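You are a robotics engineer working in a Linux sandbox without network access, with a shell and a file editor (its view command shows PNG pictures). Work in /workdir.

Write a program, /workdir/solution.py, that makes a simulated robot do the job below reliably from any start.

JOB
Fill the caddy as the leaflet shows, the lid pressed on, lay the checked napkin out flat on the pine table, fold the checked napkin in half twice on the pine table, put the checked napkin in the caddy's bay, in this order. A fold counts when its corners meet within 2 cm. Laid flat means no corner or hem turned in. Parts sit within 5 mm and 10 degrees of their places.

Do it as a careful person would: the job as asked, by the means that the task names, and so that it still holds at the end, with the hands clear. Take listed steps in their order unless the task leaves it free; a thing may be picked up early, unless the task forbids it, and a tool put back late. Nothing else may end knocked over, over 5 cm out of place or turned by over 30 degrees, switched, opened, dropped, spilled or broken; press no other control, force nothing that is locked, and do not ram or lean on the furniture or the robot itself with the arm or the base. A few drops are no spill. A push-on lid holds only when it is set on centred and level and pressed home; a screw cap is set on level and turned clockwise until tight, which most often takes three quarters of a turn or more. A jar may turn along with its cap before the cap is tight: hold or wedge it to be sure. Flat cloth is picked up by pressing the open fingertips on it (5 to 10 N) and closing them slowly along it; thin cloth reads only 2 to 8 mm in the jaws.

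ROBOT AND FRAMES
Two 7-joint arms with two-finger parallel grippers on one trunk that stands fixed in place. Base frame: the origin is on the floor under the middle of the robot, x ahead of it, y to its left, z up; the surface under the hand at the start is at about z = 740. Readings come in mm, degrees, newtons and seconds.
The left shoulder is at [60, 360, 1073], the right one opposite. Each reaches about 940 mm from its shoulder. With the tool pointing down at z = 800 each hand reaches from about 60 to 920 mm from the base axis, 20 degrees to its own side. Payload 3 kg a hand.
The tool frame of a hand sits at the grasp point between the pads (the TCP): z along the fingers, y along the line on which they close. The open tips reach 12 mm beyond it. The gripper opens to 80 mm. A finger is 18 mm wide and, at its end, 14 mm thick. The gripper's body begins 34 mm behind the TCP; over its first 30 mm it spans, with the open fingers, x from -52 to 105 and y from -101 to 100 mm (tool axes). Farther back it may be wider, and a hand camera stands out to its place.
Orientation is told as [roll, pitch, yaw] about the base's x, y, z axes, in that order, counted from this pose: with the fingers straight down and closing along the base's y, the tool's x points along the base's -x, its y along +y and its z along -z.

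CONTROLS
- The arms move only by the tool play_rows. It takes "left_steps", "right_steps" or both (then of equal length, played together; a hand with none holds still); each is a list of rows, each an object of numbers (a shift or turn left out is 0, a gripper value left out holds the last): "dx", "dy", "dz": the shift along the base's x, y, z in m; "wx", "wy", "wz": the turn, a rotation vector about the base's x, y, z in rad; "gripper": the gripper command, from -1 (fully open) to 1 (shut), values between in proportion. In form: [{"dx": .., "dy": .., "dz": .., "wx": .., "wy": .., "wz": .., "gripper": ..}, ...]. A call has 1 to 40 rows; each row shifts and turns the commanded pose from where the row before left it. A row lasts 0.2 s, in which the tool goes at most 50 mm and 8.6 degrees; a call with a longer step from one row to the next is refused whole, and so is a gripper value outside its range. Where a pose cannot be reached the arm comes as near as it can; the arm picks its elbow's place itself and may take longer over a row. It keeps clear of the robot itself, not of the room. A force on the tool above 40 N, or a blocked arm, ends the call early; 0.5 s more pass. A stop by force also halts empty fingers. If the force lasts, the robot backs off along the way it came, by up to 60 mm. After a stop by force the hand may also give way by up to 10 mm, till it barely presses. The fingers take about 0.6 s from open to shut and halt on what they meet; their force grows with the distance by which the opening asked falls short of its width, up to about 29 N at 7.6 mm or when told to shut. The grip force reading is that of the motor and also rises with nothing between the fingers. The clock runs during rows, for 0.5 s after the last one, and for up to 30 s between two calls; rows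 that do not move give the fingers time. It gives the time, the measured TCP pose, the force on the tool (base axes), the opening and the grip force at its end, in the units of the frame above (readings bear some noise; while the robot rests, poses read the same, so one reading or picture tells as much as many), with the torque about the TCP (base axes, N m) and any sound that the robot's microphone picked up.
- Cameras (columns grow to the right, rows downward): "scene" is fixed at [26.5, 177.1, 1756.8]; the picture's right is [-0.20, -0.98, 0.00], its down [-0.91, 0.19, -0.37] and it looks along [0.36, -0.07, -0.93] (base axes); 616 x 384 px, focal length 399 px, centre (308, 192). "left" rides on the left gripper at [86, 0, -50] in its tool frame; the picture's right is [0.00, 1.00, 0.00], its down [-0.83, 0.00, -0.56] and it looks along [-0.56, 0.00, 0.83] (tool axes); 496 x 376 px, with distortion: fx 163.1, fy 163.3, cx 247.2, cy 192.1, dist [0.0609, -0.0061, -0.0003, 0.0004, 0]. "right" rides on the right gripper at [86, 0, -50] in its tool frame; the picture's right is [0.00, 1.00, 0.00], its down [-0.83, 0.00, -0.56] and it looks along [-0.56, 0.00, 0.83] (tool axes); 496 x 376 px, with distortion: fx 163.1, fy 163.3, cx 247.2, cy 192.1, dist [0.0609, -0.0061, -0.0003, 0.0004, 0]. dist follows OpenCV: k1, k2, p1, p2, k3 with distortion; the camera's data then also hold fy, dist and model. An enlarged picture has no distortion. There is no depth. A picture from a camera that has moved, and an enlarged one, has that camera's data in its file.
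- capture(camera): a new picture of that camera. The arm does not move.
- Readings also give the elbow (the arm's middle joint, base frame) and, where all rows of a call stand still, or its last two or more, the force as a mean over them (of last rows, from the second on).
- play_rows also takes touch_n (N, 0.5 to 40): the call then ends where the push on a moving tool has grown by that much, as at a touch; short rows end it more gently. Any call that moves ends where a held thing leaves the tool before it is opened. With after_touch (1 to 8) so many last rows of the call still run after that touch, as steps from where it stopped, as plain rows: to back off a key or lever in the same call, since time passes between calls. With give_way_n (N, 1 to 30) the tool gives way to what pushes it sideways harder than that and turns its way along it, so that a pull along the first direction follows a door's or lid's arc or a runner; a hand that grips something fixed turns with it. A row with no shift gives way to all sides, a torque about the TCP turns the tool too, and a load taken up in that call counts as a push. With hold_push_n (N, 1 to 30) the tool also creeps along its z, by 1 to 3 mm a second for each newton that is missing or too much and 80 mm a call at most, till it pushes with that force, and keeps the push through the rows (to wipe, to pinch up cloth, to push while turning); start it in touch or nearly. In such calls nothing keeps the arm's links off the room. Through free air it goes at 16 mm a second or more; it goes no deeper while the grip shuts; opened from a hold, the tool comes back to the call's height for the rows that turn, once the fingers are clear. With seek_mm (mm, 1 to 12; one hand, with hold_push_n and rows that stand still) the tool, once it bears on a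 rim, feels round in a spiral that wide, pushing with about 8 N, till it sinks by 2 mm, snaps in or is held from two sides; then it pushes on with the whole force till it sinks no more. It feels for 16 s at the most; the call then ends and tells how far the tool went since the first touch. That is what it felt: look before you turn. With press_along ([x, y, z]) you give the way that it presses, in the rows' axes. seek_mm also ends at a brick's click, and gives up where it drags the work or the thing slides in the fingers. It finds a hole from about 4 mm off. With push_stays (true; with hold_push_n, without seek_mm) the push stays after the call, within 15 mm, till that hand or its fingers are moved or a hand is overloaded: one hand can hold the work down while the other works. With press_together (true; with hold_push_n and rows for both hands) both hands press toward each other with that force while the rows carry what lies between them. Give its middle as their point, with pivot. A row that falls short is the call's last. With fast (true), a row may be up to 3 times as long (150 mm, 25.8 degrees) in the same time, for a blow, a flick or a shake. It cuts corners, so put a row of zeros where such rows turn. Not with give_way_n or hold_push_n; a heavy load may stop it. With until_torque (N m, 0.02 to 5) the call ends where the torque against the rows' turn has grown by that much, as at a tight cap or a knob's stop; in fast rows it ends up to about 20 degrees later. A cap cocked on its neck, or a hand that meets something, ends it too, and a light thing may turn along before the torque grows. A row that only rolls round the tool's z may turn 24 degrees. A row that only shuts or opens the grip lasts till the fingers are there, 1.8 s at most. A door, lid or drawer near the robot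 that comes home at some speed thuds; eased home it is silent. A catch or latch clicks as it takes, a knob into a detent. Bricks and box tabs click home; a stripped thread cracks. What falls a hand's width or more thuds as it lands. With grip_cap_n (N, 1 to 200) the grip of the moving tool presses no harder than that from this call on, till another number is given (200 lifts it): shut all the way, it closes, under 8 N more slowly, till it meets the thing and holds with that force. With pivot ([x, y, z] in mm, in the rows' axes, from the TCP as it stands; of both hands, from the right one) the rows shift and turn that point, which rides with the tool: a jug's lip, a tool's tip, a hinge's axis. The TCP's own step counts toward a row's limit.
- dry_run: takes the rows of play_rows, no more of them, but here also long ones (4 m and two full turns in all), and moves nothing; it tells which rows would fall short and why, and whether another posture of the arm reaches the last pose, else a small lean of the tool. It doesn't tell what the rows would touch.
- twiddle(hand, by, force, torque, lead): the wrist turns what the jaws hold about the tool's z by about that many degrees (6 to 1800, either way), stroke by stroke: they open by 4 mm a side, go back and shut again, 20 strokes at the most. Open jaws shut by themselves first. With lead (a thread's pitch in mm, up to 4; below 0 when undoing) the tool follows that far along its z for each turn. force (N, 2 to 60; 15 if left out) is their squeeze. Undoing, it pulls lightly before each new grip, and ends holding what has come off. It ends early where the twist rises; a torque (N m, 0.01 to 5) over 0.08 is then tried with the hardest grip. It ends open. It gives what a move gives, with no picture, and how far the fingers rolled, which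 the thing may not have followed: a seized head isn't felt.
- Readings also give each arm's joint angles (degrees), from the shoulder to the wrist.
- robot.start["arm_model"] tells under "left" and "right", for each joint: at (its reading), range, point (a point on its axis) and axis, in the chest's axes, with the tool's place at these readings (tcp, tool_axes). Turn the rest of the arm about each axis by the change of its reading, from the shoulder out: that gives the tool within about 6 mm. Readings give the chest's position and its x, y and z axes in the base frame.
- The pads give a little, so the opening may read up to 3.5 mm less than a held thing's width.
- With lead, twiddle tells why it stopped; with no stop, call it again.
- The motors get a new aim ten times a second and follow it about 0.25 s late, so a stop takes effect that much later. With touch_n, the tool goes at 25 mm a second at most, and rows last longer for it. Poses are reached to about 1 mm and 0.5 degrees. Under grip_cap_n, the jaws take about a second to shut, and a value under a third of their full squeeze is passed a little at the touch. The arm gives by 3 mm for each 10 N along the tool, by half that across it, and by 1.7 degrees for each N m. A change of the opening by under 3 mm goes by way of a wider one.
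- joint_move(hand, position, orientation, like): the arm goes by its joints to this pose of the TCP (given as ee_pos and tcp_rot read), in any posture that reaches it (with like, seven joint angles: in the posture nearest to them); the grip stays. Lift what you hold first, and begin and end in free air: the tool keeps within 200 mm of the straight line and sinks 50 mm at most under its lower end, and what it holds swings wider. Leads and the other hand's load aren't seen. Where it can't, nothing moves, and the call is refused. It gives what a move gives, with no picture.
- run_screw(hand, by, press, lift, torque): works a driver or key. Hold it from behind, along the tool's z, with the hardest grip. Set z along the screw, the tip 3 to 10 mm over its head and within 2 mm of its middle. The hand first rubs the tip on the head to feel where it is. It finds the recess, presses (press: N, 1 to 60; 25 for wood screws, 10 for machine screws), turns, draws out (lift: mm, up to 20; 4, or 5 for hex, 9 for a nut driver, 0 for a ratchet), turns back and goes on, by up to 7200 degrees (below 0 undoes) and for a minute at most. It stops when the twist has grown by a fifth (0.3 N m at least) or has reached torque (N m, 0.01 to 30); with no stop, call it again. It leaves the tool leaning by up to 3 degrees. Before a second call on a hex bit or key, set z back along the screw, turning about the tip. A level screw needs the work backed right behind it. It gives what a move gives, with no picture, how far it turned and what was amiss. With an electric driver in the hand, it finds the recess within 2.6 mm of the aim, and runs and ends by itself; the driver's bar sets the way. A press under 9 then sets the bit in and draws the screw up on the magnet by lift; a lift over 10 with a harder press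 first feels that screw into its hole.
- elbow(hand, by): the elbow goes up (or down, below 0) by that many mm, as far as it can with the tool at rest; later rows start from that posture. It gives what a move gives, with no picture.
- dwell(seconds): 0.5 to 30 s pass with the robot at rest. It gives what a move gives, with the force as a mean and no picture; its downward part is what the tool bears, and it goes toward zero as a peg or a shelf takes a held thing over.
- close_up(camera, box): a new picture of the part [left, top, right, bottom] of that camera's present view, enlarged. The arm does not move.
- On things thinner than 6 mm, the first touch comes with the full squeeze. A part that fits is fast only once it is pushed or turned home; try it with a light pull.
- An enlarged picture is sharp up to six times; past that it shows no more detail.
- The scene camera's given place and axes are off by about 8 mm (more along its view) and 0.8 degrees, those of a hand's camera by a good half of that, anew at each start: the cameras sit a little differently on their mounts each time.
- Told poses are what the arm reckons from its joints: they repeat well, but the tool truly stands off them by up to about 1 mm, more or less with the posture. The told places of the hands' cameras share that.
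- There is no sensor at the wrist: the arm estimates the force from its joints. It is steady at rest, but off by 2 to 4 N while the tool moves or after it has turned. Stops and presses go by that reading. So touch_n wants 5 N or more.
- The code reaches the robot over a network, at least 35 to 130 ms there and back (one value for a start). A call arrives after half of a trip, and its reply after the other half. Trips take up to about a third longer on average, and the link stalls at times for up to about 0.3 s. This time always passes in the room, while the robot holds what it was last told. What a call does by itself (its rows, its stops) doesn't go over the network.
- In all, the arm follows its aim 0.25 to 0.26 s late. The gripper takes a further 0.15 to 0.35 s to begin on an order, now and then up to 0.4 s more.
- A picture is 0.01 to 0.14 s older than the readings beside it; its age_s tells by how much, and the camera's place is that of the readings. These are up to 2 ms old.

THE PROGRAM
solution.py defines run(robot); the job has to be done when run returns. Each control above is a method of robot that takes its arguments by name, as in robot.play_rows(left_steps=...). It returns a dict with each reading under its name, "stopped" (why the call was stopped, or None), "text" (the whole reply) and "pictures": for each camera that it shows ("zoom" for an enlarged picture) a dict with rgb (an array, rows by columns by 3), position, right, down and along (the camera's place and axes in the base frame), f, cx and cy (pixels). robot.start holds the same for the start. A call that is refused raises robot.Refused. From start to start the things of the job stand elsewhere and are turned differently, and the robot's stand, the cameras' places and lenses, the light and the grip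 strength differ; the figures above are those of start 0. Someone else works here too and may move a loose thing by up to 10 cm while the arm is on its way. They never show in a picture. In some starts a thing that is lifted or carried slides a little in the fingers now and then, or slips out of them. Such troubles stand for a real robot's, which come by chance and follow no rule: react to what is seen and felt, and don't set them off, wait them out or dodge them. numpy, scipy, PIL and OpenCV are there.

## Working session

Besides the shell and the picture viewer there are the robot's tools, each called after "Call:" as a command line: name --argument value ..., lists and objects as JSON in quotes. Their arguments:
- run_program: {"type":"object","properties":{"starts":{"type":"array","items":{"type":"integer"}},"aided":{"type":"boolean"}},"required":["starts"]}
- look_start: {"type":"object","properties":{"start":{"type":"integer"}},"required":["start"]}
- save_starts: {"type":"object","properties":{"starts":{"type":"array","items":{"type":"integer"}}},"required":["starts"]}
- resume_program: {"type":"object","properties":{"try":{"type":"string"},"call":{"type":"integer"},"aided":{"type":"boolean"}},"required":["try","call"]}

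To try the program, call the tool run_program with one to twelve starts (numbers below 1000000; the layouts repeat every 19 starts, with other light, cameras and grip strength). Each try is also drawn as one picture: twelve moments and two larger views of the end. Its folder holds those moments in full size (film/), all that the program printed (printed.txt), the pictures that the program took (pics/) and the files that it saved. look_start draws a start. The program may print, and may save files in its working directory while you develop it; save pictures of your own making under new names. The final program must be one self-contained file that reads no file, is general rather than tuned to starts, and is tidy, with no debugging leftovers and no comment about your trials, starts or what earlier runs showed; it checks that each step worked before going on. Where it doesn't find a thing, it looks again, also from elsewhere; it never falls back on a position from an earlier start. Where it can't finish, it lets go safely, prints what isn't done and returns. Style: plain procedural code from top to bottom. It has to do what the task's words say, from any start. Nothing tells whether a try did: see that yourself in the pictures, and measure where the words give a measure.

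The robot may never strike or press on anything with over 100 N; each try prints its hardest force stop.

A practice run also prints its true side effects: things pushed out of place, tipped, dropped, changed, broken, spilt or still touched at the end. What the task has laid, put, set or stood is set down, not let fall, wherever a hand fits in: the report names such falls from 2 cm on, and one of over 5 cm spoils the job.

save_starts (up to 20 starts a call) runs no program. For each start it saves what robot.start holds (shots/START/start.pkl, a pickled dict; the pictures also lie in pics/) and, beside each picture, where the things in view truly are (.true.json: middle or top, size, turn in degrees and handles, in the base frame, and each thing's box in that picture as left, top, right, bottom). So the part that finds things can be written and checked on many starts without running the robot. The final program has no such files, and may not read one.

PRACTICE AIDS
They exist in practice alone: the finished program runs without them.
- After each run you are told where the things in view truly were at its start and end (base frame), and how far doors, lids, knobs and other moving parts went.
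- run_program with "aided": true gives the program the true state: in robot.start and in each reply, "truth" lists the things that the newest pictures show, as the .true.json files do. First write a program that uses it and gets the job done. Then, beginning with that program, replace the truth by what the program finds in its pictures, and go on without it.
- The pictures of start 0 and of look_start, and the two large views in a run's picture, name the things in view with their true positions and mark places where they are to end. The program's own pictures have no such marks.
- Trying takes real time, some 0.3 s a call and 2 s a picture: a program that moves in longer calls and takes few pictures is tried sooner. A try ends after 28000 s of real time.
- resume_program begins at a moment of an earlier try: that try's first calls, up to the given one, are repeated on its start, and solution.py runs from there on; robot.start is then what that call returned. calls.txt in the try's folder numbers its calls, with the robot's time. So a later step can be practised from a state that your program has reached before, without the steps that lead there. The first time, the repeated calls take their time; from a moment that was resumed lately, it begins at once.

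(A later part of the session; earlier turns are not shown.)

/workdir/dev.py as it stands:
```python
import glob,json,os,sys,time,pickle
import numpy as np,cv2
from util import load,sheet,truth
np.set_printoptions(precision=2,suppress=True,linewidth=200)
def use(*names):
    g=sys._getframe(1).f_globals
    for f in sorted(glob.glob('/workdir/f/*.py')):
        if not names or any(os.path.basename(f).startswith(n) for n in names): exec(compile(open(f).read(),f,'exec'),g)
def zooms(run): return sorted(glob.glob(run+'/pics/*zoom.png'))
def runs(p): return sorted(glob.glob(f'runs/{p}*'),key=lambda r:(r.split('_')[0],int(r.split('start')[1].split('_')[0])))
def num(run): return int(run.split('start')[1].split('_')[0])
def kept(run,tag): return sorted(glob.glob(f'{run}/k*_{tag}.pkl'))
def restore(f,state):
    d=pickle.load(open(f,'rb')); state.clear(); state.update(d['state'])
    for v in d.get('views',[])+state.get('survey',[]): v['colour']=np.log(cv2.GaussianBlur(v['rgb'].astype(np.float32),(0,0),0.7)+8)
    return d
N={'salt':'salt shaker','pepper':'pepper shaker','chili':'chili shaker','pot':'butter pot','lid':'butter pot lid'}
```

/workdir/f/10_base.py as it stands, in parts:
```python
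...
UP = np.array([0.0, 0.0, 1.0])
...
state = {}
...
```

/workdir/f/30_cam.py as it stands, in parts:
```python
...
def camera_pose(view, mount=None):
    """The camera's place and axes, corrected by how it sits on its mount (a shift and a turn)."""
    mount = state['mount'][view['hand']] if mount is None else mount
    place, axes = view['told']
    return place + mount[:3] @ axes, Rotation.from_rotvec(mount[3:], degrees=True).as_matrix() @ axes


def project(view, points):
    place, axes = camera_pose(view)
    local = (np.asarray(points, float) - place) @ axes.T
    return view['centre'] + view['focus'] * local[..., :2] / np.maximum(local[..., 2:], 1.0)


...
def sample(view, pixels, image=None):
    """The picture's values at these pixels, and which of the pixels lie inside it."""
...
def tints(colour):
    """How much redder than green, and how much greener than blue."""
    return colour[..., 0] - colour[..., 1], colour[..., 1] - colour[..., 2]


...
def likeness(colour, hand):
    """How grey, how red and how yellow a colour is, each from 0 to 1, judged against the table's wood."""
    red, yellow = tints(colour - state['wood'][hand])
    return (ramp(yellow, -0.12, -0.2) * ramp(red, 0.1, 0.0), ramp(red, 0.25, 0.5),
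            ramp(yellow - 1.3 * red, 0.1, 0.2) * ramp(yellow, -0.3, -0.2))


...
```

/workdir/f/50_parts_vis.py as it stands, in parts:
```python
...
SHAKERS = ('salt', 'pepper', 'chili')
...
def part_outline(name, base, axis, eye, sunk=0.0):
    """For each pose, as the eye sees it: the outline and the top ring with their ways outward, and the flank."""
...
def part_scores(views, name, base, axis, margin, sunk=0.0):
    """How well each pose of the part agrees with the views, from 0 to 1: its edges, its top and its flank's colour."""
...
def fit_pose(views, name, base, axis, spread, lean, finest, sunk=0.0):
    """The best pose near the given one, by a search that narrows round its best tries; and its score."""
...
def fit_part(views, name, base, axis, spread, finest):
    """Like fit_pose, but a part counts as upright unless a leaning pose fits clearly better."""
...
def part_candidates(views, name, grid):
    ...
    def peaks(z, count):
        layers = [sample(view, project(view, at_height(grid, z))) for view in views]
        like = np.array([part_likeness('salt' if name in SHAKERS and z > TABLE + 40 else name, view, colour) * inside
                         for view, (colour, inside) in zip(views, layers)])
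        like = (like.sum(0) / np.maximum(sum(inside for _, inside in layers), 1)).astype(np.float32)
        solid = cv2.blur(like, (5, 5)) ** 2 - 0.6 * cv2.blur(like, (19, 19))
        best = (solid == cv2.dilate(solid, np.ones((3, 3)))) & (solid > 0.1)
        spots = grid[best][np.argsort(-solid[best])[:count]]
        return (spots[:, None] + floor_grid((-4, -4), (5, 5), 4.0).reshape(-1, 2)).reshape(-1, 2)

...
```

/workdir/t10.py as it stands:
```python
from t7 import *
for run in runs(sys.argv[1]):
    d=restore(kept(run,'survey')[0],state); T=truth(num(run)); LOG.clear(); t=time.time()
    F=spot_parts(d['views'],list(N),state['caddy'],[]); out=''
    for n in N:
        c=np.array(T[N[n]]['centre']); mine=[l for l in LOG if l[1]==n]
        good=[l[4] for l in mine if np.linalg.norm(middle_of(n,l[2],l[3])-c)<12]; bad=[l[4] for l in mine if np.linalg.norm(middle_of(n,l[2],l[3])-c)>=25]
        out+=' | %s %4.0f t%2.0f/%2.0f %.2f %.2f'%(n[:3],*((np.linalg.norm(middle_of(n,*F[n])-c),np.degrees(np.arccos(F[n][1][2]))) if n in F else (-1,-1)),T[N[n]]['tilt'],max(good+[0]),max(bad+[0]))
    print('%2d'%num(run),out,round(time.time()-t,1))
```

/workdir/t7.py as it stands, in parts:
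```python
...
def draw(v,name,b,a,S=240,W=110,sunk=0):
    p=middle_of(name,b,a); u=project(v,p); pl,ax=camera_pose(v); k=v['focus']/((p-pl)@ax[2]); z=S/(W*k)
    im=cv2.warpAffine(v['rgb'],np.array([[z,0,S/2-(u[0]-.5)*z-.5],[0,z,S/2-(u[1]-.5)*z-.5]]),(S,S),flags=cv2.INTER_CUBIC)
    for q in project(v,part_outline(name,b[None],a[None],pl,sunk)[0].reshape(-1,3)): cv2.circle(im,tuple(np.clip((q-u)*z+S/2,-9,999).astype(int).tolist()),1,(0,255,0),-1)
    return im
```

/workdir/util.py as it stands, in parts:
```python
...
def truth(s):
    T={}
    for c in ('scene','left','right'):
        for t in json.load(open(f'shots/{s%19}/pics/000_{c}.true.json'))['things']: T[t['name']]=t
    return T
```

```bash
cd /workdir; cat t7.py; cat src/lib.py | sed -n 1,400p | grep -n "def " ; cat src/e5.py; ls runs shots | head -60
```

```text
from dev import *
use('10','30','40','50')
def log(*a): LOG.append(a)
LOG=[]
def draw(v,name,b,a,S=240,W=110,sunk=0):
    p=middle_of(name,b,a); u=project(v,p); pl,ax=camera_pose(v); k=v['focus']/((p-pl)@ax[2]); z=S/(W*k)
    im=cv2.warpAffine(v['rgb'],np.array([[z,0,S/2-(u[0]-.5)*z-.5],[0,z,S/2-(u[1]-.5)*z-.5]]),(S,S),flags=cv2.INTER_CUBIC)
    for q in project(v,part_outline(name,b[None],a[None],pl,sunk)[0].reshape(-1,3)): cv2.circle(im,tuple(np.clip((q-u)*z+S/2,-9,999).astype(int).tolist()),1,(0,255,0),-1)
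    return im
10:def call(name, **args):
17:def begin(robot):
22:def turn(axis, deg):
26:def tool(yaw=0.0, pitch=0.0, roll=0.0):
29:def pos(hand):
32:def rot(hand):
35:def gap(hand):
38:def grip_value(mm):
41:def row(d=(0, 0, 0), w=(0, 0, 0), g=None):
47:def go(legs, step=45.0, spin=8.0, **opts):
70:def move(hand, p=None, R=None, g=None, **opts):
73:def rep(tag, hand='left'):
78:def project(pic, P):
83:def snap(cam, P, half):
92:def corners():
95:def unit(v):
98:def heading(v):
101:def wrap(a, period=360.0):
104:def xyz(p, z):
107:def pinch(grips, g0=50, push=7, n=6):
115:def overview(hand, P, height=330, yaw=0, g=80):
121:def log(*a):
125:def rep(tag, hand='left'):
130:def top_view(pic, origin, size, z=741.0, scale=1.0):
138:def cloth_mask(img, seen):
152:def corner_near(pic, guess, reach=45):
H = ('left', 'right')
def nip(grips, face=22, g0=36):
    """grips {hand: (corner, inward, R)}"""
    at = {h: c + a * (face - g0 / 2) for h, (c, a, R) in grips.items()}
    go([{h: (xyz(at[h], 810), grips[h][2], g0) for h in grips}, {h: (xyz(at[h], 760),) for h in grips}])
    go([{h: (xyz(at[h], 751.3),) for h in grips}], step=4)
    n = int(g0 // 6)
    call('play_rows', **{h + '_steps': [row(xyz(grips[h][1] * g0 / 2 / n, 0), g=g) for g in np.linspace(g0, 0, n + 1)[1:]] + [row()] * 3 for h in grips})
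    for h in grips: rep('nip ' + h, h)
    return all(gap(h) > 0.5 for h in grips)

def along(a, near):
    return tool(wrap(heading(a) + 90 - near, 180) + near)

def look(c, h=340):
    move('right', [450, -150, 1000], tool(0))
    pic = overview('left', c, h); rep('look')
    return pic

def run(robot):
    begin(robot)
    mid = np.array(S['truth']['checked napkin']['centre']); T = np.array(S['truth']['pine table']['top'])
    pic = overview('left', mid, 250)
    C = corners()[:, :2]
    _, e1, e2 = corner_near(pic, C[3]); a3 = unit(e1 + e2)
    _, e1, e2 = corner_near(pic, C[2], 28); a2 = unit(e1 + e2)
    log(heading(a3), heading(a2))
    go([{'left': (xyz(C[3], 900), along(a3, 45)), 'right': (xyz(C[2], 900), along(a2, -15))}])
    if not nip({'left': (C[3], a3, along(a3, 45)), 'right': (C[2], a2, along(a2, -15))}): return
    x0, y0 = T[0] - 390 + 40, T[1] - 50
    cy = y0 + 160
    go([{h: (pos(h) + [0, 0, 100],) for h in H}], step=30)
    tip = turn([0, 1, 0], -25)
    def both(x, z, w, t=np.eye(3)): return {'left': ([x, cy + w, z], t @ tool(45)), 'right': ([x, cy - w, z], t @ tool(-45))}
    go([both(x0 + 230, 1090, 135, tip)], step=30); rep('up')
    call('play_rows', left_steps=[row([0, 2, 0])] * 16, right_steps=[row([0, -2, 0])] * 16, touch_n=5); rep('taut'); rep('taut', 'right')
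    w = (pos('left')[1] - pos('right')[1]) / 2 - 2
    call('capture', camera='scene')
    go([both(x0 + 330, 1075, w, tip), both(x0 + 200, 900, w, tip), both(x0 + 80, 790, w), both(x0 + 8, 756, w)], step=25); rep('laid'); rep('laid', 'right')
    go([{h: (None, None, 24) for h in H}])
    go([{h: (pos(h) + [0, 0, 100],) for h in H}], step=30); rep('rel')
    look([x0 + 160, cy])
    call('dwell', seconds=5); rep('waited')
    call('close_up', camera='left', box=[98, 20, 398, 247])
runs:
002_start6
003_start6
004_start4
004_start6
004_start7
005_start1
005_start10
005_start15
005_start16
005_start6
005_start8
006_start1
006_start10
006_start12
006_start14
006_start15
006_start16
006_start18
006_start4
006_start5
006_start6
006_start7
006_start8
007_start1
007_start15
007_start16
007_start18
007_start8
007_start9
008_start0
008_start1
008_start13
008_start15
008_start16
008_start17
008_start2
008_start4
008_start5
008_start7
009_start0
009_start1
009_start2
009_start3
009_start4
009_start5
009_start6
009_start7
009_start8
009_start9
010_start0
010_start1
010_start11
010_start13
010_start15
010_start16
010_start3
010_start6

shots:
```

View /workdir/start0/pics/000_scene.png

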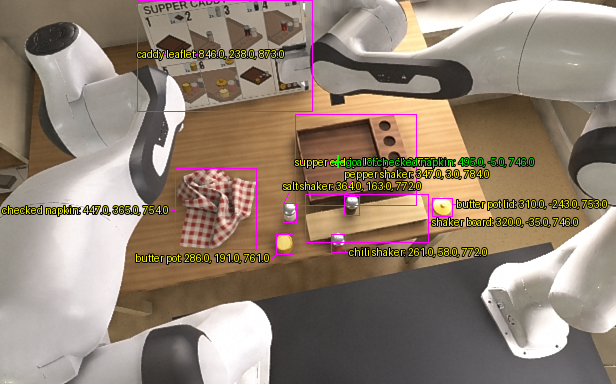

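```bash
cd /workdir && cat > t12.py <<'E'
from t7 import *
run=runs('010_start6')[0]
d=restore(kept(run,'survey')[0],state); T=truth(6); c=np.array(T[N['pot']]['centre']); print(c,state['wood'])
ims=[]
for v in d['views']:
    b=c-UP*21
    px=project(v,(b+41*UP)[None,None]); col,ins=sample(v,px)
    if ins.all():
        ims.append(draw(v,'pot',b,UP)); print(np.exp(col[0,0])-8, np.array(tints(col[0,0]-state['wood']['right'])), np.array(likeness(col[0,0],'right')))
        fl=part_outline('pot',b[None],UP[None],camera_pose(v)[0])[2]; col=sample(v,project(v,fl))[0][0]; print('   flank',np.median(np.exp(col)-8,0),np.median(tints(col-state['wood']['right']),1))
print(part_scores(d['views'],'pot',b[None],UP[None],1.5),fit_part(d['views'],'pot',b,UP,5,1.5))
rows=[np.hstack(ims+[ims[0]*0]*(5-len(ims)))]
for run in runs('010')[:3]:
    ims=[]
    for f in kept(run,'held')[:5]:
        d=restore(f,state); p,R=d['pose']; b=p+R@state['held'][0]; a=R@state['held'][1]
        ims.append(draw(d['views'][0],d['name'],b,a))
    rows.append(np.hstack(ims+[ims[0]*0]*(5-len(ims))))
cv2.imwrite('v/a.png',np.vstack(rows)[...,::-1])
E
python3 t12.py
```

```text
[ 365. -359.  761.] {'right': array([5.49, 5.27, 4.93])}
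[254.71 254.99 229.5 ] [-0.22 -0.24] [1. 0. 0.]
   flank [249.28 235.33 124.34] [-0.17  0.26]
[254.82 254.9  237.98] [-0.22 -0.27] [1. 0. 0.]
   flank [251.97 243.25 152.82] [-0.19  0.12]
[254.66 254.6  232.96] [-0.22 -0.25] [1. 0. 0.]
   flank [166.93 117.37  33.13] [0.1  0.76]
[0.64] (array([ 365.95, -358.55,  742.83]), array([0., 0., 1.]), np.float64(0.6646460942659036))
```

View /workdir/v/a.png

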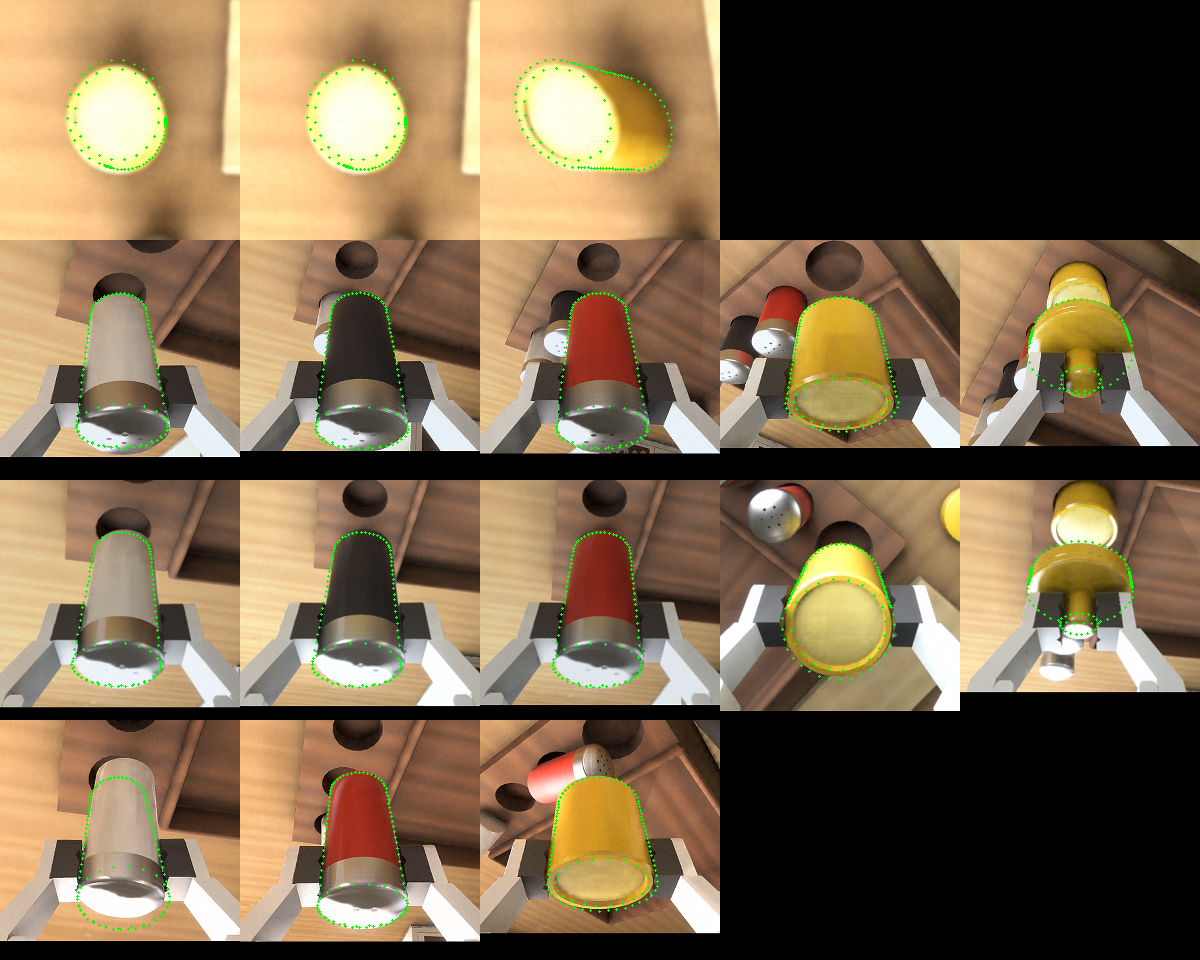

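```bash
cd /workdir && python3 - <<'E'
import re
s=open('f/50_parts_vis.py').read()
s=s.replace("solid = cv2.blur(like, (5, 5)) ** 2 - 0.6 * cv2.blur(like, (19, 19))","solid = cv2.blur(like, (5, 5) if name in SHAKERS else (9, 9)) ** 2 - 0.6 * cv2.blur(like, (19, 19))")
open('f/50_parts_vis.py','w').write(s)
E
python3 t10.py 010 &
cat > t13.py <<'E'
from t7 import *
for run in runs('010'):
    out=''
    for f in kept(run,'held')[:5]:
        d=restore(f,state); p,R=d['pose']; b=p+R@state['held'][0]; a=R@state['held'][1]; n=d['name']
        s0=part_scores(d['views'],n,b[None],a[None],1.5)[0]
        b1,a1,s1=fit_pose(d['views'],n,b,a,3.0,3.0,0.8)
        out+=' | %s %.2f %.2f %s %.0f'%(n[:3],s0,s1,np.round((b1-b)@R,1),np.degrees(np.arccos(min(1,a@a1))))
    print(num(run),out)
E
python3 t13.py; wait
```

```text
0  | sal 0.70 0.74 [-0.3 -0.4 -1.7] 3 | pep 0.56 0.58 [ 0.  -1.3 -0.4] 3 | chi 0.68 0.66 [-0.   0.5 -1.2] 2 | pot 0.94 0.97 [ 1.3 -0.7 -0.8] 1 | lid 0.69 0.77 [ 0.8  0.7 -1.4] 3
1  | sal 0.62 0.69 [ 1.3  1.9 -1.5] 3 | pep 0.66 0.68 [ 1.7  1.2 -1. ] 2 | chi 0.78 0.82 [ 0.3  0.9 -0.6] 3 | pot 0.93 0.94 [ 0.1 -0.7  2.3] 3 | lid 0.59 0.79 [-5.4  1.4 12.9] 19
3  | sal 0.29 0.71 [13.4  3.9  1.1] 10 | chi 0.71 0.76 [ 0.5 -0.9 -1. ] 3 | pot 0.91 0.94 [ 1.7 -0.9 -0.9] 1
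6  | sal 0.66 0.67 [ 0.8 -0.3 -1.3] 3 | chi 0.81 0.81 [-0.5 -0.1 -0.6] 2 | pot 0.81 0.87 [2.1 0.5 0.9] 1 | lid 0.48 0.81 [-4.1 -0.8 13.4] 19
11  | pep 0.64 0.68 [ 1.5  1.4 -1.4] 1 | chi 0.81 0.81 [ 0.9  0.3 -0.8] 1 | pot 0.94 0.94 [-0.9  0.1  0.9] 1 | lid 0.58 0.68 [-6.3 -0.7  9.7] 5
13  | sal 0.79 0.79 [-0.3 -0.4  0.2] 0 | pep 0.60 0.64 [-0.2 -1.2 -1.7] 3 | chi 0.80 0.79 [-0.6  0.2 -0.3] 1 | pot 0.92 0.94 [ 1.9 -0.1 -1.1] 1 | lid 0.64 0.71 [-1.   0.3 -2.1] 10
15  | sal 0.64 0.64 [-0.1  0.1 -0.8] 2 | pep 0.52 0.67 [ 6.5 -1.6 -1. ] 5 | chi 0.76 0.78 [-1.4  0.3  0. ] 2 | pot 0.85 0.87 [-1.6  0.2  0.1] 3 | lid 0.65 0.77 [-2.1  1.1 -3. ] 11
16  | sal 0.67 0.68 [ 0.6 -0.1 -0.7] 2 | pep 0.69 0.70 [ 0.6 -0.  -1. ] 1 | chi 0.80 0.81 [-0.1 -0.2  0.6] 0 | pot 0.95 0.96 [ 1.5 -0.3 -1.5] 1 | lid 0.56 0.74 [-9.2  3.6 13.1] 9
 0  | sal    2 t 0/ 0 0.86 0.50 | pep    1 t 0/ 0 0.81 0.00 | chi    1 t 0/ 0 0.82 0.00 | pot    1 t 0/ 0 0.90 0.00 | lid    2 t 0/ 0 0.85 0.76 5.7
 1  | sal    1 t 0/ 0 0.78 0.44 | pep    0 t 0/ 0 0.78 0.59 | chi    0 t 0/ 0 0.82 0.00 | pot    3 t23/20 0.77 0.00 | lid    4 t 0/ 0 0.76 0.62 6.0
 3  | sal    1 t 0/ 1 0.69 0.58 | pep    1 t 0/ 0 0.68 0.00 | chi    1 t 0/ 0 0.75 0.00 | pot    2 t 0/ 0 0.83 0.00 | lid    3 t17/20 0.83 0.63 5.9
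 6  | sal    3 t 0/ 0 0.57 0.51 | pep    3 t 0/ 0 0.72 0.60 | chi    2 t 0/ 0 0.78 0.00 | pot    3 t 0/ 0 0.66 0.63 | lid    3 t 0/ 0 0.85 0.63 6.8
11  | sal    1 t 0/ 0 0.54 0.43 | pep    3 t 0/ 0 0.52 0.49 | chi    1 t 0/ 0 0.72 0.00 | pot    2 t22/21 0.77 0.00 | lid    1 t22/23 0.77 0.62 6.2
13  | sal    2 t 0/ 0 0.73 0.56 | pep    2 t 0/ 0 0.81 0.00 | chi    3 t 0/ 0 0.73 0.35 | pot    1 t 0/ 0 0.81 0.00 | lid    2 t 0/ 0 0.77 0.61 6.1
15  | sal    3 t 0/ 0 0.73 0.40 | pep    3 t 0/ 0 0.70 0.72 | chi    2 t 0/ 0 0.83 0.00 | pot    1 t 0/ 0 0.89 0.00 | lid    5 t 0/ 0 0.81 0.63 5.6
16  | sal    2 t 0/ 0 0.82 0.00 | pep    2 t 0/ 0 0.79 0.00 | chi    2 t 0/ 0 0.82 0.00 | pot    3 t 0/ 0 0.80 0.00 | lid    2 t 0/ 0 0.81 0.67 5.3
```

```bash
cd /workdir && sed -n 1,75p runs/010_start3/log.txt | cut -c1-230; ls runs/010_start3 | head -50; grep -il "slip\|left the tool\|leaves" runs/010*/log.txt
```

```text
   2.9    #1 L[401.1,519.6,1030.0][0.2,0.0,9.9] F[0.4,-0.5,-0.8] g80.0 R[629.0,-219.4,1041.8][0.0,-0.1,0.1] F[-1.1,-0.8,0.7] g80.0  {"left joints allow a turn about the tool's z of": [240.0, -180.0]}
   4.3    #2 L[401.0,519.5,1030.1][0.2,0.0,9.9] F[0.8,-0.4,-0.5] g80.0 R[523.0,-109.7,1023.7][0.0,19.6,0.2] F[0.1,-0.2,-0.3] g80.0  {"right joints allow a turn about the tool's z of": [90.0, -230.0]}
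   4.3 spot caddy [500.0, -138.8, 90.0] 0.6600000262260437
   7.2    #4 L[401.2,519.7,1029.9][0.1,0.0,9.9] F[0.4,0.0,-0.8] g80.0 R[492.4,-242.1,920.3][0.3,0.5,-41.2] F[-1.0,2.5,-1.7] g80.0  {"right joints allow a turn about the tool's z of": [60.0, -260.0]}
   9.4    #6 L[401.0,519.6,1029.9][0.2,0.0,9.9] F[0.8,-0.4,-0.1] g80.0 R[533.8,-235.3,860.5][-0.1,12.9,24.2] F[-0.2,-1.8,2.2] g80.0  {"right joints allow a turn about the tool's z of": [130.0, -240.0]}
  12.2    #8 L[401.1,519.6,1030.0][0.1,0.0,9.9] F[1.4,-0.6,-0.7] g80.0 R[500.8,-252.7,902.7][-0.1,-0.1,109.5] F[0.3,-3.3,1.4] g80.0  {"right joints allow a turn about the tool's z of": [210.0, -110.0]}
  12.2 calibrated right [495.42, -140.43, 90.46] 0.93 [-4.91, -5.18, -1.43, 0.22, -0.23, -0.04]
  16.4    #10 L[401.2,519.5,1030.0][0.2,0.0,9.9] F[0.4,-0.4,-0.6] g80.0 R[409.5,-331.0,1008.0][-0.1,14.9,-0.6] F[0.4,0.0,0.3] g80.0  {"right joints allow a turn about the tool's z of": [170.0, -220.0]}
  18.9    #13 L[401.1,519.6,1030.0][0.2,0.0,9.9] F[0.5,-1.0,-1.4] g80.0 R[410.9,-141.9,1010.3][0.2,15.3,0.1] F[-1.0,0.1,0.2] g80.0  {"right joints allow a turn about the tool's z of": [100.0, -230.0]}
  20.6    #16 L[401.0,519.5,1030.1][0.2,0.0,9.9] F[0.3,-0.1,-1.4] g80.0 R[409.7,50.6,1008.9][-0.3,14.9,-0.1] F[-0.7,0.7,1.3] g80.0  {"right joints allow a turn about the tool's z of": [70.0, -290.0]}
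  20.6 survey salt [402.63, 65.93, 756.1] [-0.3, -0.1, 0.95] 0.6
  20.6 survey pepper [181.55, -170.7, 758.98] [0.08, -0.98, 0.17] 0.63
  20.6 survey chili [320.81, 67.03, 742.12] [0.03, -0.04, 1.0] 0.8
  20.6 survey pot [320.11, -29.39, 756.01] [-0.03, 0.11, 0.99] 0.88
  20.6 survey lid [266.62, -232.96, 746.94] [-0.34, 0.06, 0.94] 0.88
  30.8    #19 L[401.1,519.6,1029.9][0.1,0.0,9.9] F[0.6,0.7,-1.1] g80.0 R[368.8,58.0,930.0][0.0,-8.3,11.7] F[-1.7,-1.2,-0.1] g80.0  {"right joints allow a turn about the tool's z of": [60.0, -290.0]}
  33.4    #21 L[401.1,519.7,1030.0][0.2,0.0,9.9] F[1.1,-0.2,-1.2] g80.0 R[393.0,37.6,929.0][0.0,-7.8,92.3] F[-1.5,-1.7,2.4] g80.0  {"right joints allow a turn about the tool's z of": [160.0, -200.0]}
  33.4 inspect salt [401.85, 64.61, 749.31] [-0.28, -0.09, 0.96] 0.53
  36.8    #23 L[401.0,519.7,1030.0][0.2,0.0,9.9] F[1.0,0.2,-0.7] g80.0 R[410.3,49.7,1009.3][-0.4,15.0,-0.4] F[-1.4,-0.4,0.4] g80.0  {"right joints allow a turn about the tool's z of": [70.0, -290.0]}
  38.5    #26 L[401.2,519.8,1029.8][0.1,0.0,9.9] F[1.1,-0.1,-1.2] g80.0 R[410.1,-140.4,1008.8][0.4,15.1,0.0] F[-0.7,0.8,1.1] g80.0  {"right joints allow a turn about the tool's z of": [130.0, -230.0]}
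  40.9    #29 L[401.1,519.7,1029.9][0.2,0.0,9.9] F[0.9,-1.3,-1.1] g80.0 R[410.6,-329.6,1009.6][0.1,15.2,-0.1] F[-0.8,0.3,0.0] g80.0  {"right joints allow a turn about the tool's z of": [170.0, -220.0]}
  40.9 survey salt [402.78, 65.66, 756.02] [-0.29, -0.09, 0.95] 0.61
  40.9 survey pepper [181.95, -232.03, 759.01] [-0.03, 1.0, -0.08] 0.63
  40.9 survey chili [320.96, 66.39, 742.46] [0.04, -0.03, 1.0] 0.8
  40.9 survey pot [320.27, -29.62, 755.97] [-0.03, 0.12, 0.99] 0.89
  40.9 survey lid [266.89, -233.17, 747.41] [-0.33, 0.06, 0.94] 0.88
  52.5    #32 L[401.0,519.6,1030.0][0.2,0.0,9.9] F[0.5,-0.1,-0.6] g80.0 R[368.8,56.8,930.6][-0.3,-8.2,11.7] F[-0.2,-1.0,0.4] g80.0  {"right joints allow a turn about the tool's z of": [60.0, -300.0]}
  55.1    #34 L[401.0,519.8,1030.0][0.1,0.0,9.9] F[1.0,0.3,0.2] g80.0 R[393.3,38.0,929.1][-0.2,-7.8,92.1] F[-1.2,-3.3,1.2] g80.0  {"right joints allow a turn about the tool's z of": [160.0, -210.0]}
  55.1 inspect salt [400.74, 66.23, 749.5] [-0.27, -0.11, 0.96] 0.55
  57.8    #37 L[400.9,519.7,1030.0][0.2,0.0,9.9] F[0.4,0.1,-0.4] g80.0 R[381.6,60.9,842.7][-4.6,-6.5,39.6] F[-1.0,-1.7,1.5] g80.0  {"right joints allow a turn about the tool's z of": [140.0, -270.0]}
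  57.8 final salt [404.03, 68.05, 746.57] [-0.28, -0.13, 0.95] 0.49 lean 10
  59.8    #39 R[387.1,60.4,818.6][-4.9,-6.0,39.7] F[-0.6,-2.4,0.9] g54.1  {"right joints allow a turn about the tool's z of": [150.0, -270.0]}
  61.4    #40 L[401.0,519.7,1030.0][0.2,0.0,9.9] F[0.7,-0.1,-0.1] g80.0 R[390.1,61.2,794.2][-4.9,-6.1,40.3] F[-0.1,0.0,0.6] g54.1  {"right joints allow a turn about the tool's z of": [150.0, -270.0]}
  63.2    #41 L[401.1,519.6,1030.0][0.2,0.0,9.9] F[1.0,-0.2,-0.3] g80.0 R[390.0,61.2,794.3][-4.9,-6.1,40.3] F[0.0,0.0,0.3] g32.0  {"right joints allow a turn about the tool's z of": [150.0, -270.0]}
  64.3    #43 L[401.3,519.6,1029.9][0.1,0.0,9.9] F[0.3,-0.2,-1.1] g80.0 R[389.9,62.2,831.8][-4.9,-6.0,40.3] F[0.2,0.0,-1.3] g32.0  {"right joints allow a turn about the tool's z of": [150.0, -270.0]}
  67.4    #44 L[401.1,519.7,1029.9][0.2,0.0,9.9] F[-0.2,-0.6,-0.3] g80.0 R[575.5,-251.0,831.8][0.1,9.8,9.8] F[-0.1,2.4,0.1] g32.0  {"right joints allow a turn about the tool's z of": [150.0, -250.0]}
  67.4 recheck [0.05, -0.71, -0.01] 0.59
  68.4    #47 L[401.0,519.7,1030.0][0.2,0.0,9.9] F[0.1,-0.9,0.0] g80.0 R[574.5,-252.4,818.7][0.0,9.7,9.8] F[-0.8,1.8,-0.2] g32.0  {"right joints allow a turn about the tool's z of": [150.0, -250.0]}
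  69.2    #48 L[401.2,519.7,1029.9][0.2,0.0,9.9] F[0.4,-1.0,-0.3] g80.0 R[574.4,-252.5,817.5][-0.3,10.4,10.3] F[0.0,0.2,-0.7] g32.0  {"right joints allow a turn about the tool's z of": [150.0, -250.0]}
  69.2 aim [574.14, -252.09, 796.21]
  70.3    #49 L[401.0,519.6,1030.0][0.2,0.0,9.9] F[0.4,-1.0,-0.4] g80.0 R[574.9,-252.5,812.7][-0.3,10.4,10.3] F[-0.7,1.3,0.7] g31.7 stopped in row 1 (right hand): the force on the tool changed by as much as was asked; the commande
  87.4    #50 R[572.2,-251.2,807.0][-0.4,10.3,12.6] F[1.2,-3.5,7.7] g31.4  {"right joints allow a turn about the tool's z of": [160.0, -250.0], 'the right tool went since the first touch': [-2.5, 0.7, -5.5]}
  87.4 .7, 123.6, -20.7, 42.1, 13.7]
right_elbow: [282.1, -382.9, 1311.9]
right joints allow a turn about the tool's z of: [160.0, -250.0]
the right tool went since the first touch: [-2.5, 0.7, -5.5]
chest position: [-0.2, -0.2, 1072.9]
chest axes: [[1.0, 0.0, 0.0001], [0.0, 1.0, 0.0], [-0.0001, 0.0, 1.0]]
  87.4 seated salt [-1.94, 0.89, 10.79]
  89.2    #51 L[401.1,519.6,1030.0][0.2,0.0,9.9] F[-0.3,-0.3,0.4] g80.0 R[572.1,-251.1,807.1][-0.4,10.4,12.6] F[-1.1,0.4,0.5] g42.2  {"right joints allow a turn about the tool's z of": [160.0, -250.0]}
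  91.1    #52 R[579.0,-247.3,851.8][-0.4,10.4,12.6] F[0.1,2.0,0.4] g42.2  {"right joints allow a turn about the tool's z of": [120.0, -250.0]}
  93.8    #53 R[560.5,-270.2,921.5][0.0,-8.0,52.0] F[0.4,1.7,-1.2] g80.0  {"right joints allow a turn about the tool's z of": [160.0, -200.0]}
  96.4    #55 L[401.0,519.6,1030.0][0.2,0.0,9.9] F[-0.1,-0.6,0.5] g80.0 R[553.7,-240.7,920.4][0.2,-8.5,-28.2] F[0.5,2.0,-1.4] g80.0  {"right joints allow a turn about the tool's z of": [60.0, -290.0]}
  96.4 inspect salt [543.5, -256.07, 765.01] [0.9, 0.2, 0.4] 0.76
  96.4    seat [575.34, -251.52, 746.0]
 100.0    #57 R[244.4,-225.0,883.6][-1.9,7.6,13.9] F[-1.9,1.8,-0.4] g80.0  {'right hand out of reach, approached as far as the arm can': 'row 8 (row 8: joint 2, 4 at its end (1 is at the shoulder); short by 20.0 mm and 3.0 degrees
 101.1    #59 L[401.1,519.6,1030.0][0.2,0.0,9.9] F[0.8,-0.6,-0.8] g80.0 R[240.2,-225.0,882.1][-2.0,8.3,22.0] F[1.6,0.3,1.1] g80.0  {'right hand out of reach, approached as far as the arm can': 'row 2 (row 2: joint 2, 4 at its end 
 101.1 inspect pepper [158.87, -228.46, 778.54] [0.04, 0.75, -0.66] 0.49
 103.2    #61 L[401.3,519.6,1029.9][0.2,0.0,9.9] F[0.5,-0.8,-0.4] g80.0 R[409.8,-332.4,1009.6][0.1,15.0,0.1] F[0.4,2.2,-0.8] g80.0  {"right joints allow a turn about the tool's z of": [170.0, -200.0]}
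 104.9    #64 L[401.1,519.5,1030.0][0.2,0.0,9.9] F[0.4,-0.8,-0.9] g80.0 R[410.4,-139.7,1009.3][-0.5,14.9,-0.1] F[0.0,0.6,-1.0] g80.0  {"right joints allow a turn about the tool's z of": [140.0, -220.0]}
 107.4    #67 L[401.1,519.6,1029.9][0.2,0.0,9.9] F[0.5,-0.8,-1.3] g80.0 R[409.8,47.5,1009.2][0.3,14.9,-0.1] F[-1.9,2.2,0.0] g80.0  {"right joints allow a turn about the tool's z of": [110.0, -240.0]}
 107.4 survey pepper [181.62, -230.45, 760.47] [-0.06, 0.99, -0.12] 0.65
 107.4 survey chili [319.94, 65.49, 743.23] [0.05, -0.02, 1.0] 0.77
 107.4 survey pot [319.19, -29.54, 755.77] [-0.01, 0.08, 1.0] 0.89
 107.4 survey lid [265.97, -233.32, 747.54] [-0.32, 0.08, 0.94] 0.87
 116.5    #70 L[401.0,519.7,1029.9][0.2,0.0,9.9] F[0.6,-1.1,-0.5] g80.0 R[177.7,-183.3,889.1][0.4,12.7,24.5] F[0.0,1.2,0.6] g80.0  {'right hand out of reach, approached as far as the arm can': 'row 8 (row 8: joint 2, 4 at its end 
 117.7    #72 L[401.1,519.6,1029.9][0.2,0.0,9.9] F[0.4,-1.3,0.0] g80.0 R[179.6,-189.0,886.8][0.2,13.1,32.2] F[1.1,1.6,1.8] g80.0  {'right hand out of reach, approached as far as the arm can': 'row 2 (row 2: joint 2, 4 at its end (
 117.7 inspect pepper [181.03, -253.37, 777.48] [-0.0, 1.0, 0.01] 0.09
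 120.8    #74 L[401.0,519.7,1030.0][0.2,-0.1,9.9] F[0.2,-0.8,-0.2] g80.0 R[637.2,-331.3,1022.6][-0.3,5.3,0.0] F[-0.4,2.9,0.9] g80.0  {"right joints allow a turn about the tool's z of": [160.0, -200.0]}
 122.6    #77 L[401.1,519.5,1030.0][0.2,0.0,9.9] F[-0.4,-0.8,0.4] g80.0 R[636.1,-139.3,1022.8][0.0,4.7,-0.2] F[0.5,0.7,-0.4] g80.0  {"right joints allow a turn about the tool's z of": [130.0, -210.0]}
 124.5    #80 L[401.0,519.7,1030.0][0.2,0.0,9.9] F[-0.2,-0.9,-0.8] g80.0 R[636.2,47.8,1022.4][0.1,4.7,0.2] F[-0.2,1.9,-1.2] g80.0  {"right joints allow a turn about the tool's z of": [110.0, -220.0]}
 124.5 survey pepper [471.26, 202.35, 733.85] [0.29, 0.92, 0.25] 0.41
 124.5 survey chili [449.08, 99.14, 744.59] [0.87, 0.45, 0.21] 0.39
 124.5 survey pot [628.38, -452.15, 726.46] [-0.97, 0.14, 0.18] 0.32
 124.5 survey lid [671.63, -445.2, 744.95] [-0.03, -0.67, 0.74] 0.33
calls.txt
film
film.png
k01_cal.pkl
k02_survey.pkl
k03_insp.pkl
k04_survey.pkl
k05_insp.pkl
k06_fin.pkl
k07_re.pkl
k08_held.pkl
k09_insp.pkl
k10_insp.pkl
k11_survey.pkl
k12_insp.pkl
k13_survey.pkl
k14_survey.pkl
k15_insp.pkl
k16_fin.pkl
k17_re.pkl
k18_held.pkl
k19_insp.pkl
k20_insp.pkl
k21_fin.pkl
k22_re.pkl
k23_held.pkl
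k24_insp.pkl
k25_insp.pkl
k26_fin.pkl
k27_survey.pkl
k28_insp.pkl
k29_fin.pkl
k30_survey.pkl
log.txt
pics
printed.txt
solution.py
```

```bash
cd /workdir && for s in 0 1 13 15; do grep -B7 -A3 "seated lid" runs/010_start$s/log.txt | head -0; awk '/final lid/{f=1} f' runs/010_start$s/log.txt | grep -v "^right\|^chest\|^left" | sed 's/L\[[^R]*R\[/R[/; s/"right joints allow[^]]*\]//; s/stopped in row//' | cut -c1-200 | sed -n '9,17p'; echo; done; grep -h "seated" runs/010*/log.txt | cut -c8- | tr '\n' ';'
```

```text
 163.5    #131 R[419.9,-153.7,820.5][-0.4,9.9,29.9] F[-2.0,1.2,-1.0] g14.4  {}
 163.5 aim [420.08, -152.86, 807.51]
 164.8    #132 R[420.3,-152.6,813.8][-0.1,9.9,29.9] F[-0.9,-1.2,0.3] g14.4  1 (right hand): the force on the tool changed by as much as was asked; the commanded pose now lies on the row's line, as far
 170.1    #133 R[422.5,-151.8,807.2][-0.2,10.5,29.8] F[-1.3,-0.8,2.0] g14.4  5 (right hand): it sank and bears again, or is held from two sides; the commanded pose is now the measured one {, 'the righ
 170.1 right tool went since the first touch: [1.8, 0.3, -6.4]
heard: snap
 5 (right hand): it sank and bears again, or is held from two sides; the commanded pose is now the measured one
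 170.1 seated lid [2.42, 1.06, -0.31]
 171.5    #134 R[422.5,-151.9,807.2][-0.2,10.5,29.8] F[0.2,-1.8,-1.1] g22.4  {}

 164.8    #131 R[469.5,-252.1,819.7][0.3,-0.1,10.3] F[2.0,-1.5,-0.4] g14.4  {}
 164.8 aim [468.65, -252.28, 806.0]
 166.0    #132 R[468.8,-253.0,813.2][-0.1,0.2,10.3] F[-1.3,-0.7,-0.9] g14.4  1 (right hand): the force on the tool changed by as much as was asked; the commanded pose now lies on the row's line, as fa
 171.5    #133 R[468.3,-250.8,806.9][0.0,0.4,10.1] F[-0.3,-0.1,1.3] g14.4  5 (right hand): it sank and bears again, or is held from two sides; the commanded pose is now the measured one {, 'the right 
 171.5 ght tool went since the first touch: [-0.7, 2.0, -6.1]
heard: snap
 5 (right hand): it sank and bears again, or is held from two sides; the commanded pose is now the measured one
 171.5 seated lid [-0.35, 1.48, 0.9]
 172.9    #134 R[468.4,-250.8,805.8][0.0,0.4,10.1] F[0.0,1.2,-0.1] g23.4  {}

 157.8    #131 R[420.1,-102.0,820.3][0.2,-0.3,39.8] F[0.0,-0.9,0.7] g14.8  {}
 157.8 aim [419.56, -102.08, 806.36]
 159.3    #132 R[419.9,-102.0,806.5][-0.1,0.2,40.4] F[-0.4,0.0,-2.4] g14.8  1 (right hand): the force on the tool changed by as much as was asked; the commanded pose now lies on the row's line, as far
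 176.5    #133 R[420.0,-101.5,806.1][0.0,0.1,40.2] F[-2.4,-1.7,8.6] g14.8  {, 'the right tool went since the first touch': [0.1, 0.2, 0.0]}
 176.5 32.4, 144.1, 46.7, 25.8, -37.8]
the right tool went since the first touch: [0.1, 0.2, 0.0]
 176.5 seated lid [0.44, 0.58, -0.26]
 178.3    #134 R[420.0,-101.5,806.2][0.0,0.1,40.4] F[-0.4,0.4,-1.6] g22.6  {}
 179.5    #135 R[420.0,-101.8,853.7][0.1,0.1,40.4] F[-1.3,0.6,-2.1] g22.6  {}

 155.3    #131 R[485.1,10.6,819.2][-0.1,0.1,49.8] F[1.8,-0.6,-0.5] g14.7  {}
 155.3 aim [485.41, 10.37, 806.36]
 156.5    #132 R[485.3,10.8,814.0][-0.1,0.1,49.8] F[-0.2,-0.2,-1.1] g14.7  1 (right hand): the force on the tool changed by as much as was asked; the commanded pose now lies on the row's line, as far 
 162.7    #133 R[484.5,7.5,806.9][0.2,-0.4,50.3] F[-1.5,1.0,0.6] g14.7  5 (right hand): it sank and bears again, or is held from two sides; the commanded pose is now the measured one {, 'the right too
 162.7 
the right tool went since the first touch: [-1.0, -2.8, -6.0]
heard: snap
 5 (right hand): it sank and bears again, or is held from two sides; the commanded pose is now the measured one
 162.7 seated lid [-0.91, -2.87, 0.54]

seated salt [0.26, -0.27, 0.29];seated pepper [-0.24, 0.05, 0.76];seated chili [0.03, -0.24, 0.33];seated pot [-0.01, 0.42, 0.47];seated lid [2.42, 1.06, -0.31];seated salt [-0.13, 0.54, 1.55];seated pepper [0.23, -0.36, 0.99];seated chili [0.63, 0.28, 1.17];seated pot [-0.22, -0.57, 1.21];seated lid [-0.35, 1.48, 0.9];seated pepper [0.5, -0.24, 0.96];seated chili [0.68, 0.73, 1.31];seated pot [-0.42, 0.56, 0.54];seated lid [-2.61, 2.06, 1.59];seated salt [0.75, -0.06, 1.57];seated pepper [-0.02, 0.49, 0.88];seated chili [0.84, -0.94, 0.65];seated pot [-0.05, 1.13, 0.7];seated lid [0.44, 0.58, -0.26];seated salt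 [-0.67, -0.06, 0.85];seated pepper [0.95, -0.71, 1.2];seated chili [0.62, -0.53, 1.88];seated pot [0.01, -0.11, 1.29];seated lid [-0.91, -2.87, 0.54];seated salt [-0.01, -0.18, 0.9];seated pepper [0.4, 0.02, 0.42];seated chili [-0.05, 0.29, 1.21];seated pot [-0.25, 0.36, 0.74];seated lid [-0.62, 1.41, 0.96];seated salt [-1.94, 0.89, 10.79];seated chili [-0.14, 1.07, 17.53];seated pot [3.96, 1.95, 48.24];seated salt [0.53, -0.72, 1.36];seated chili [1.11, 0.3, 1.44];seated pot [-1.44, 0.11, 0.58];seated lid [-0.88, 0.97, 0.61];
```

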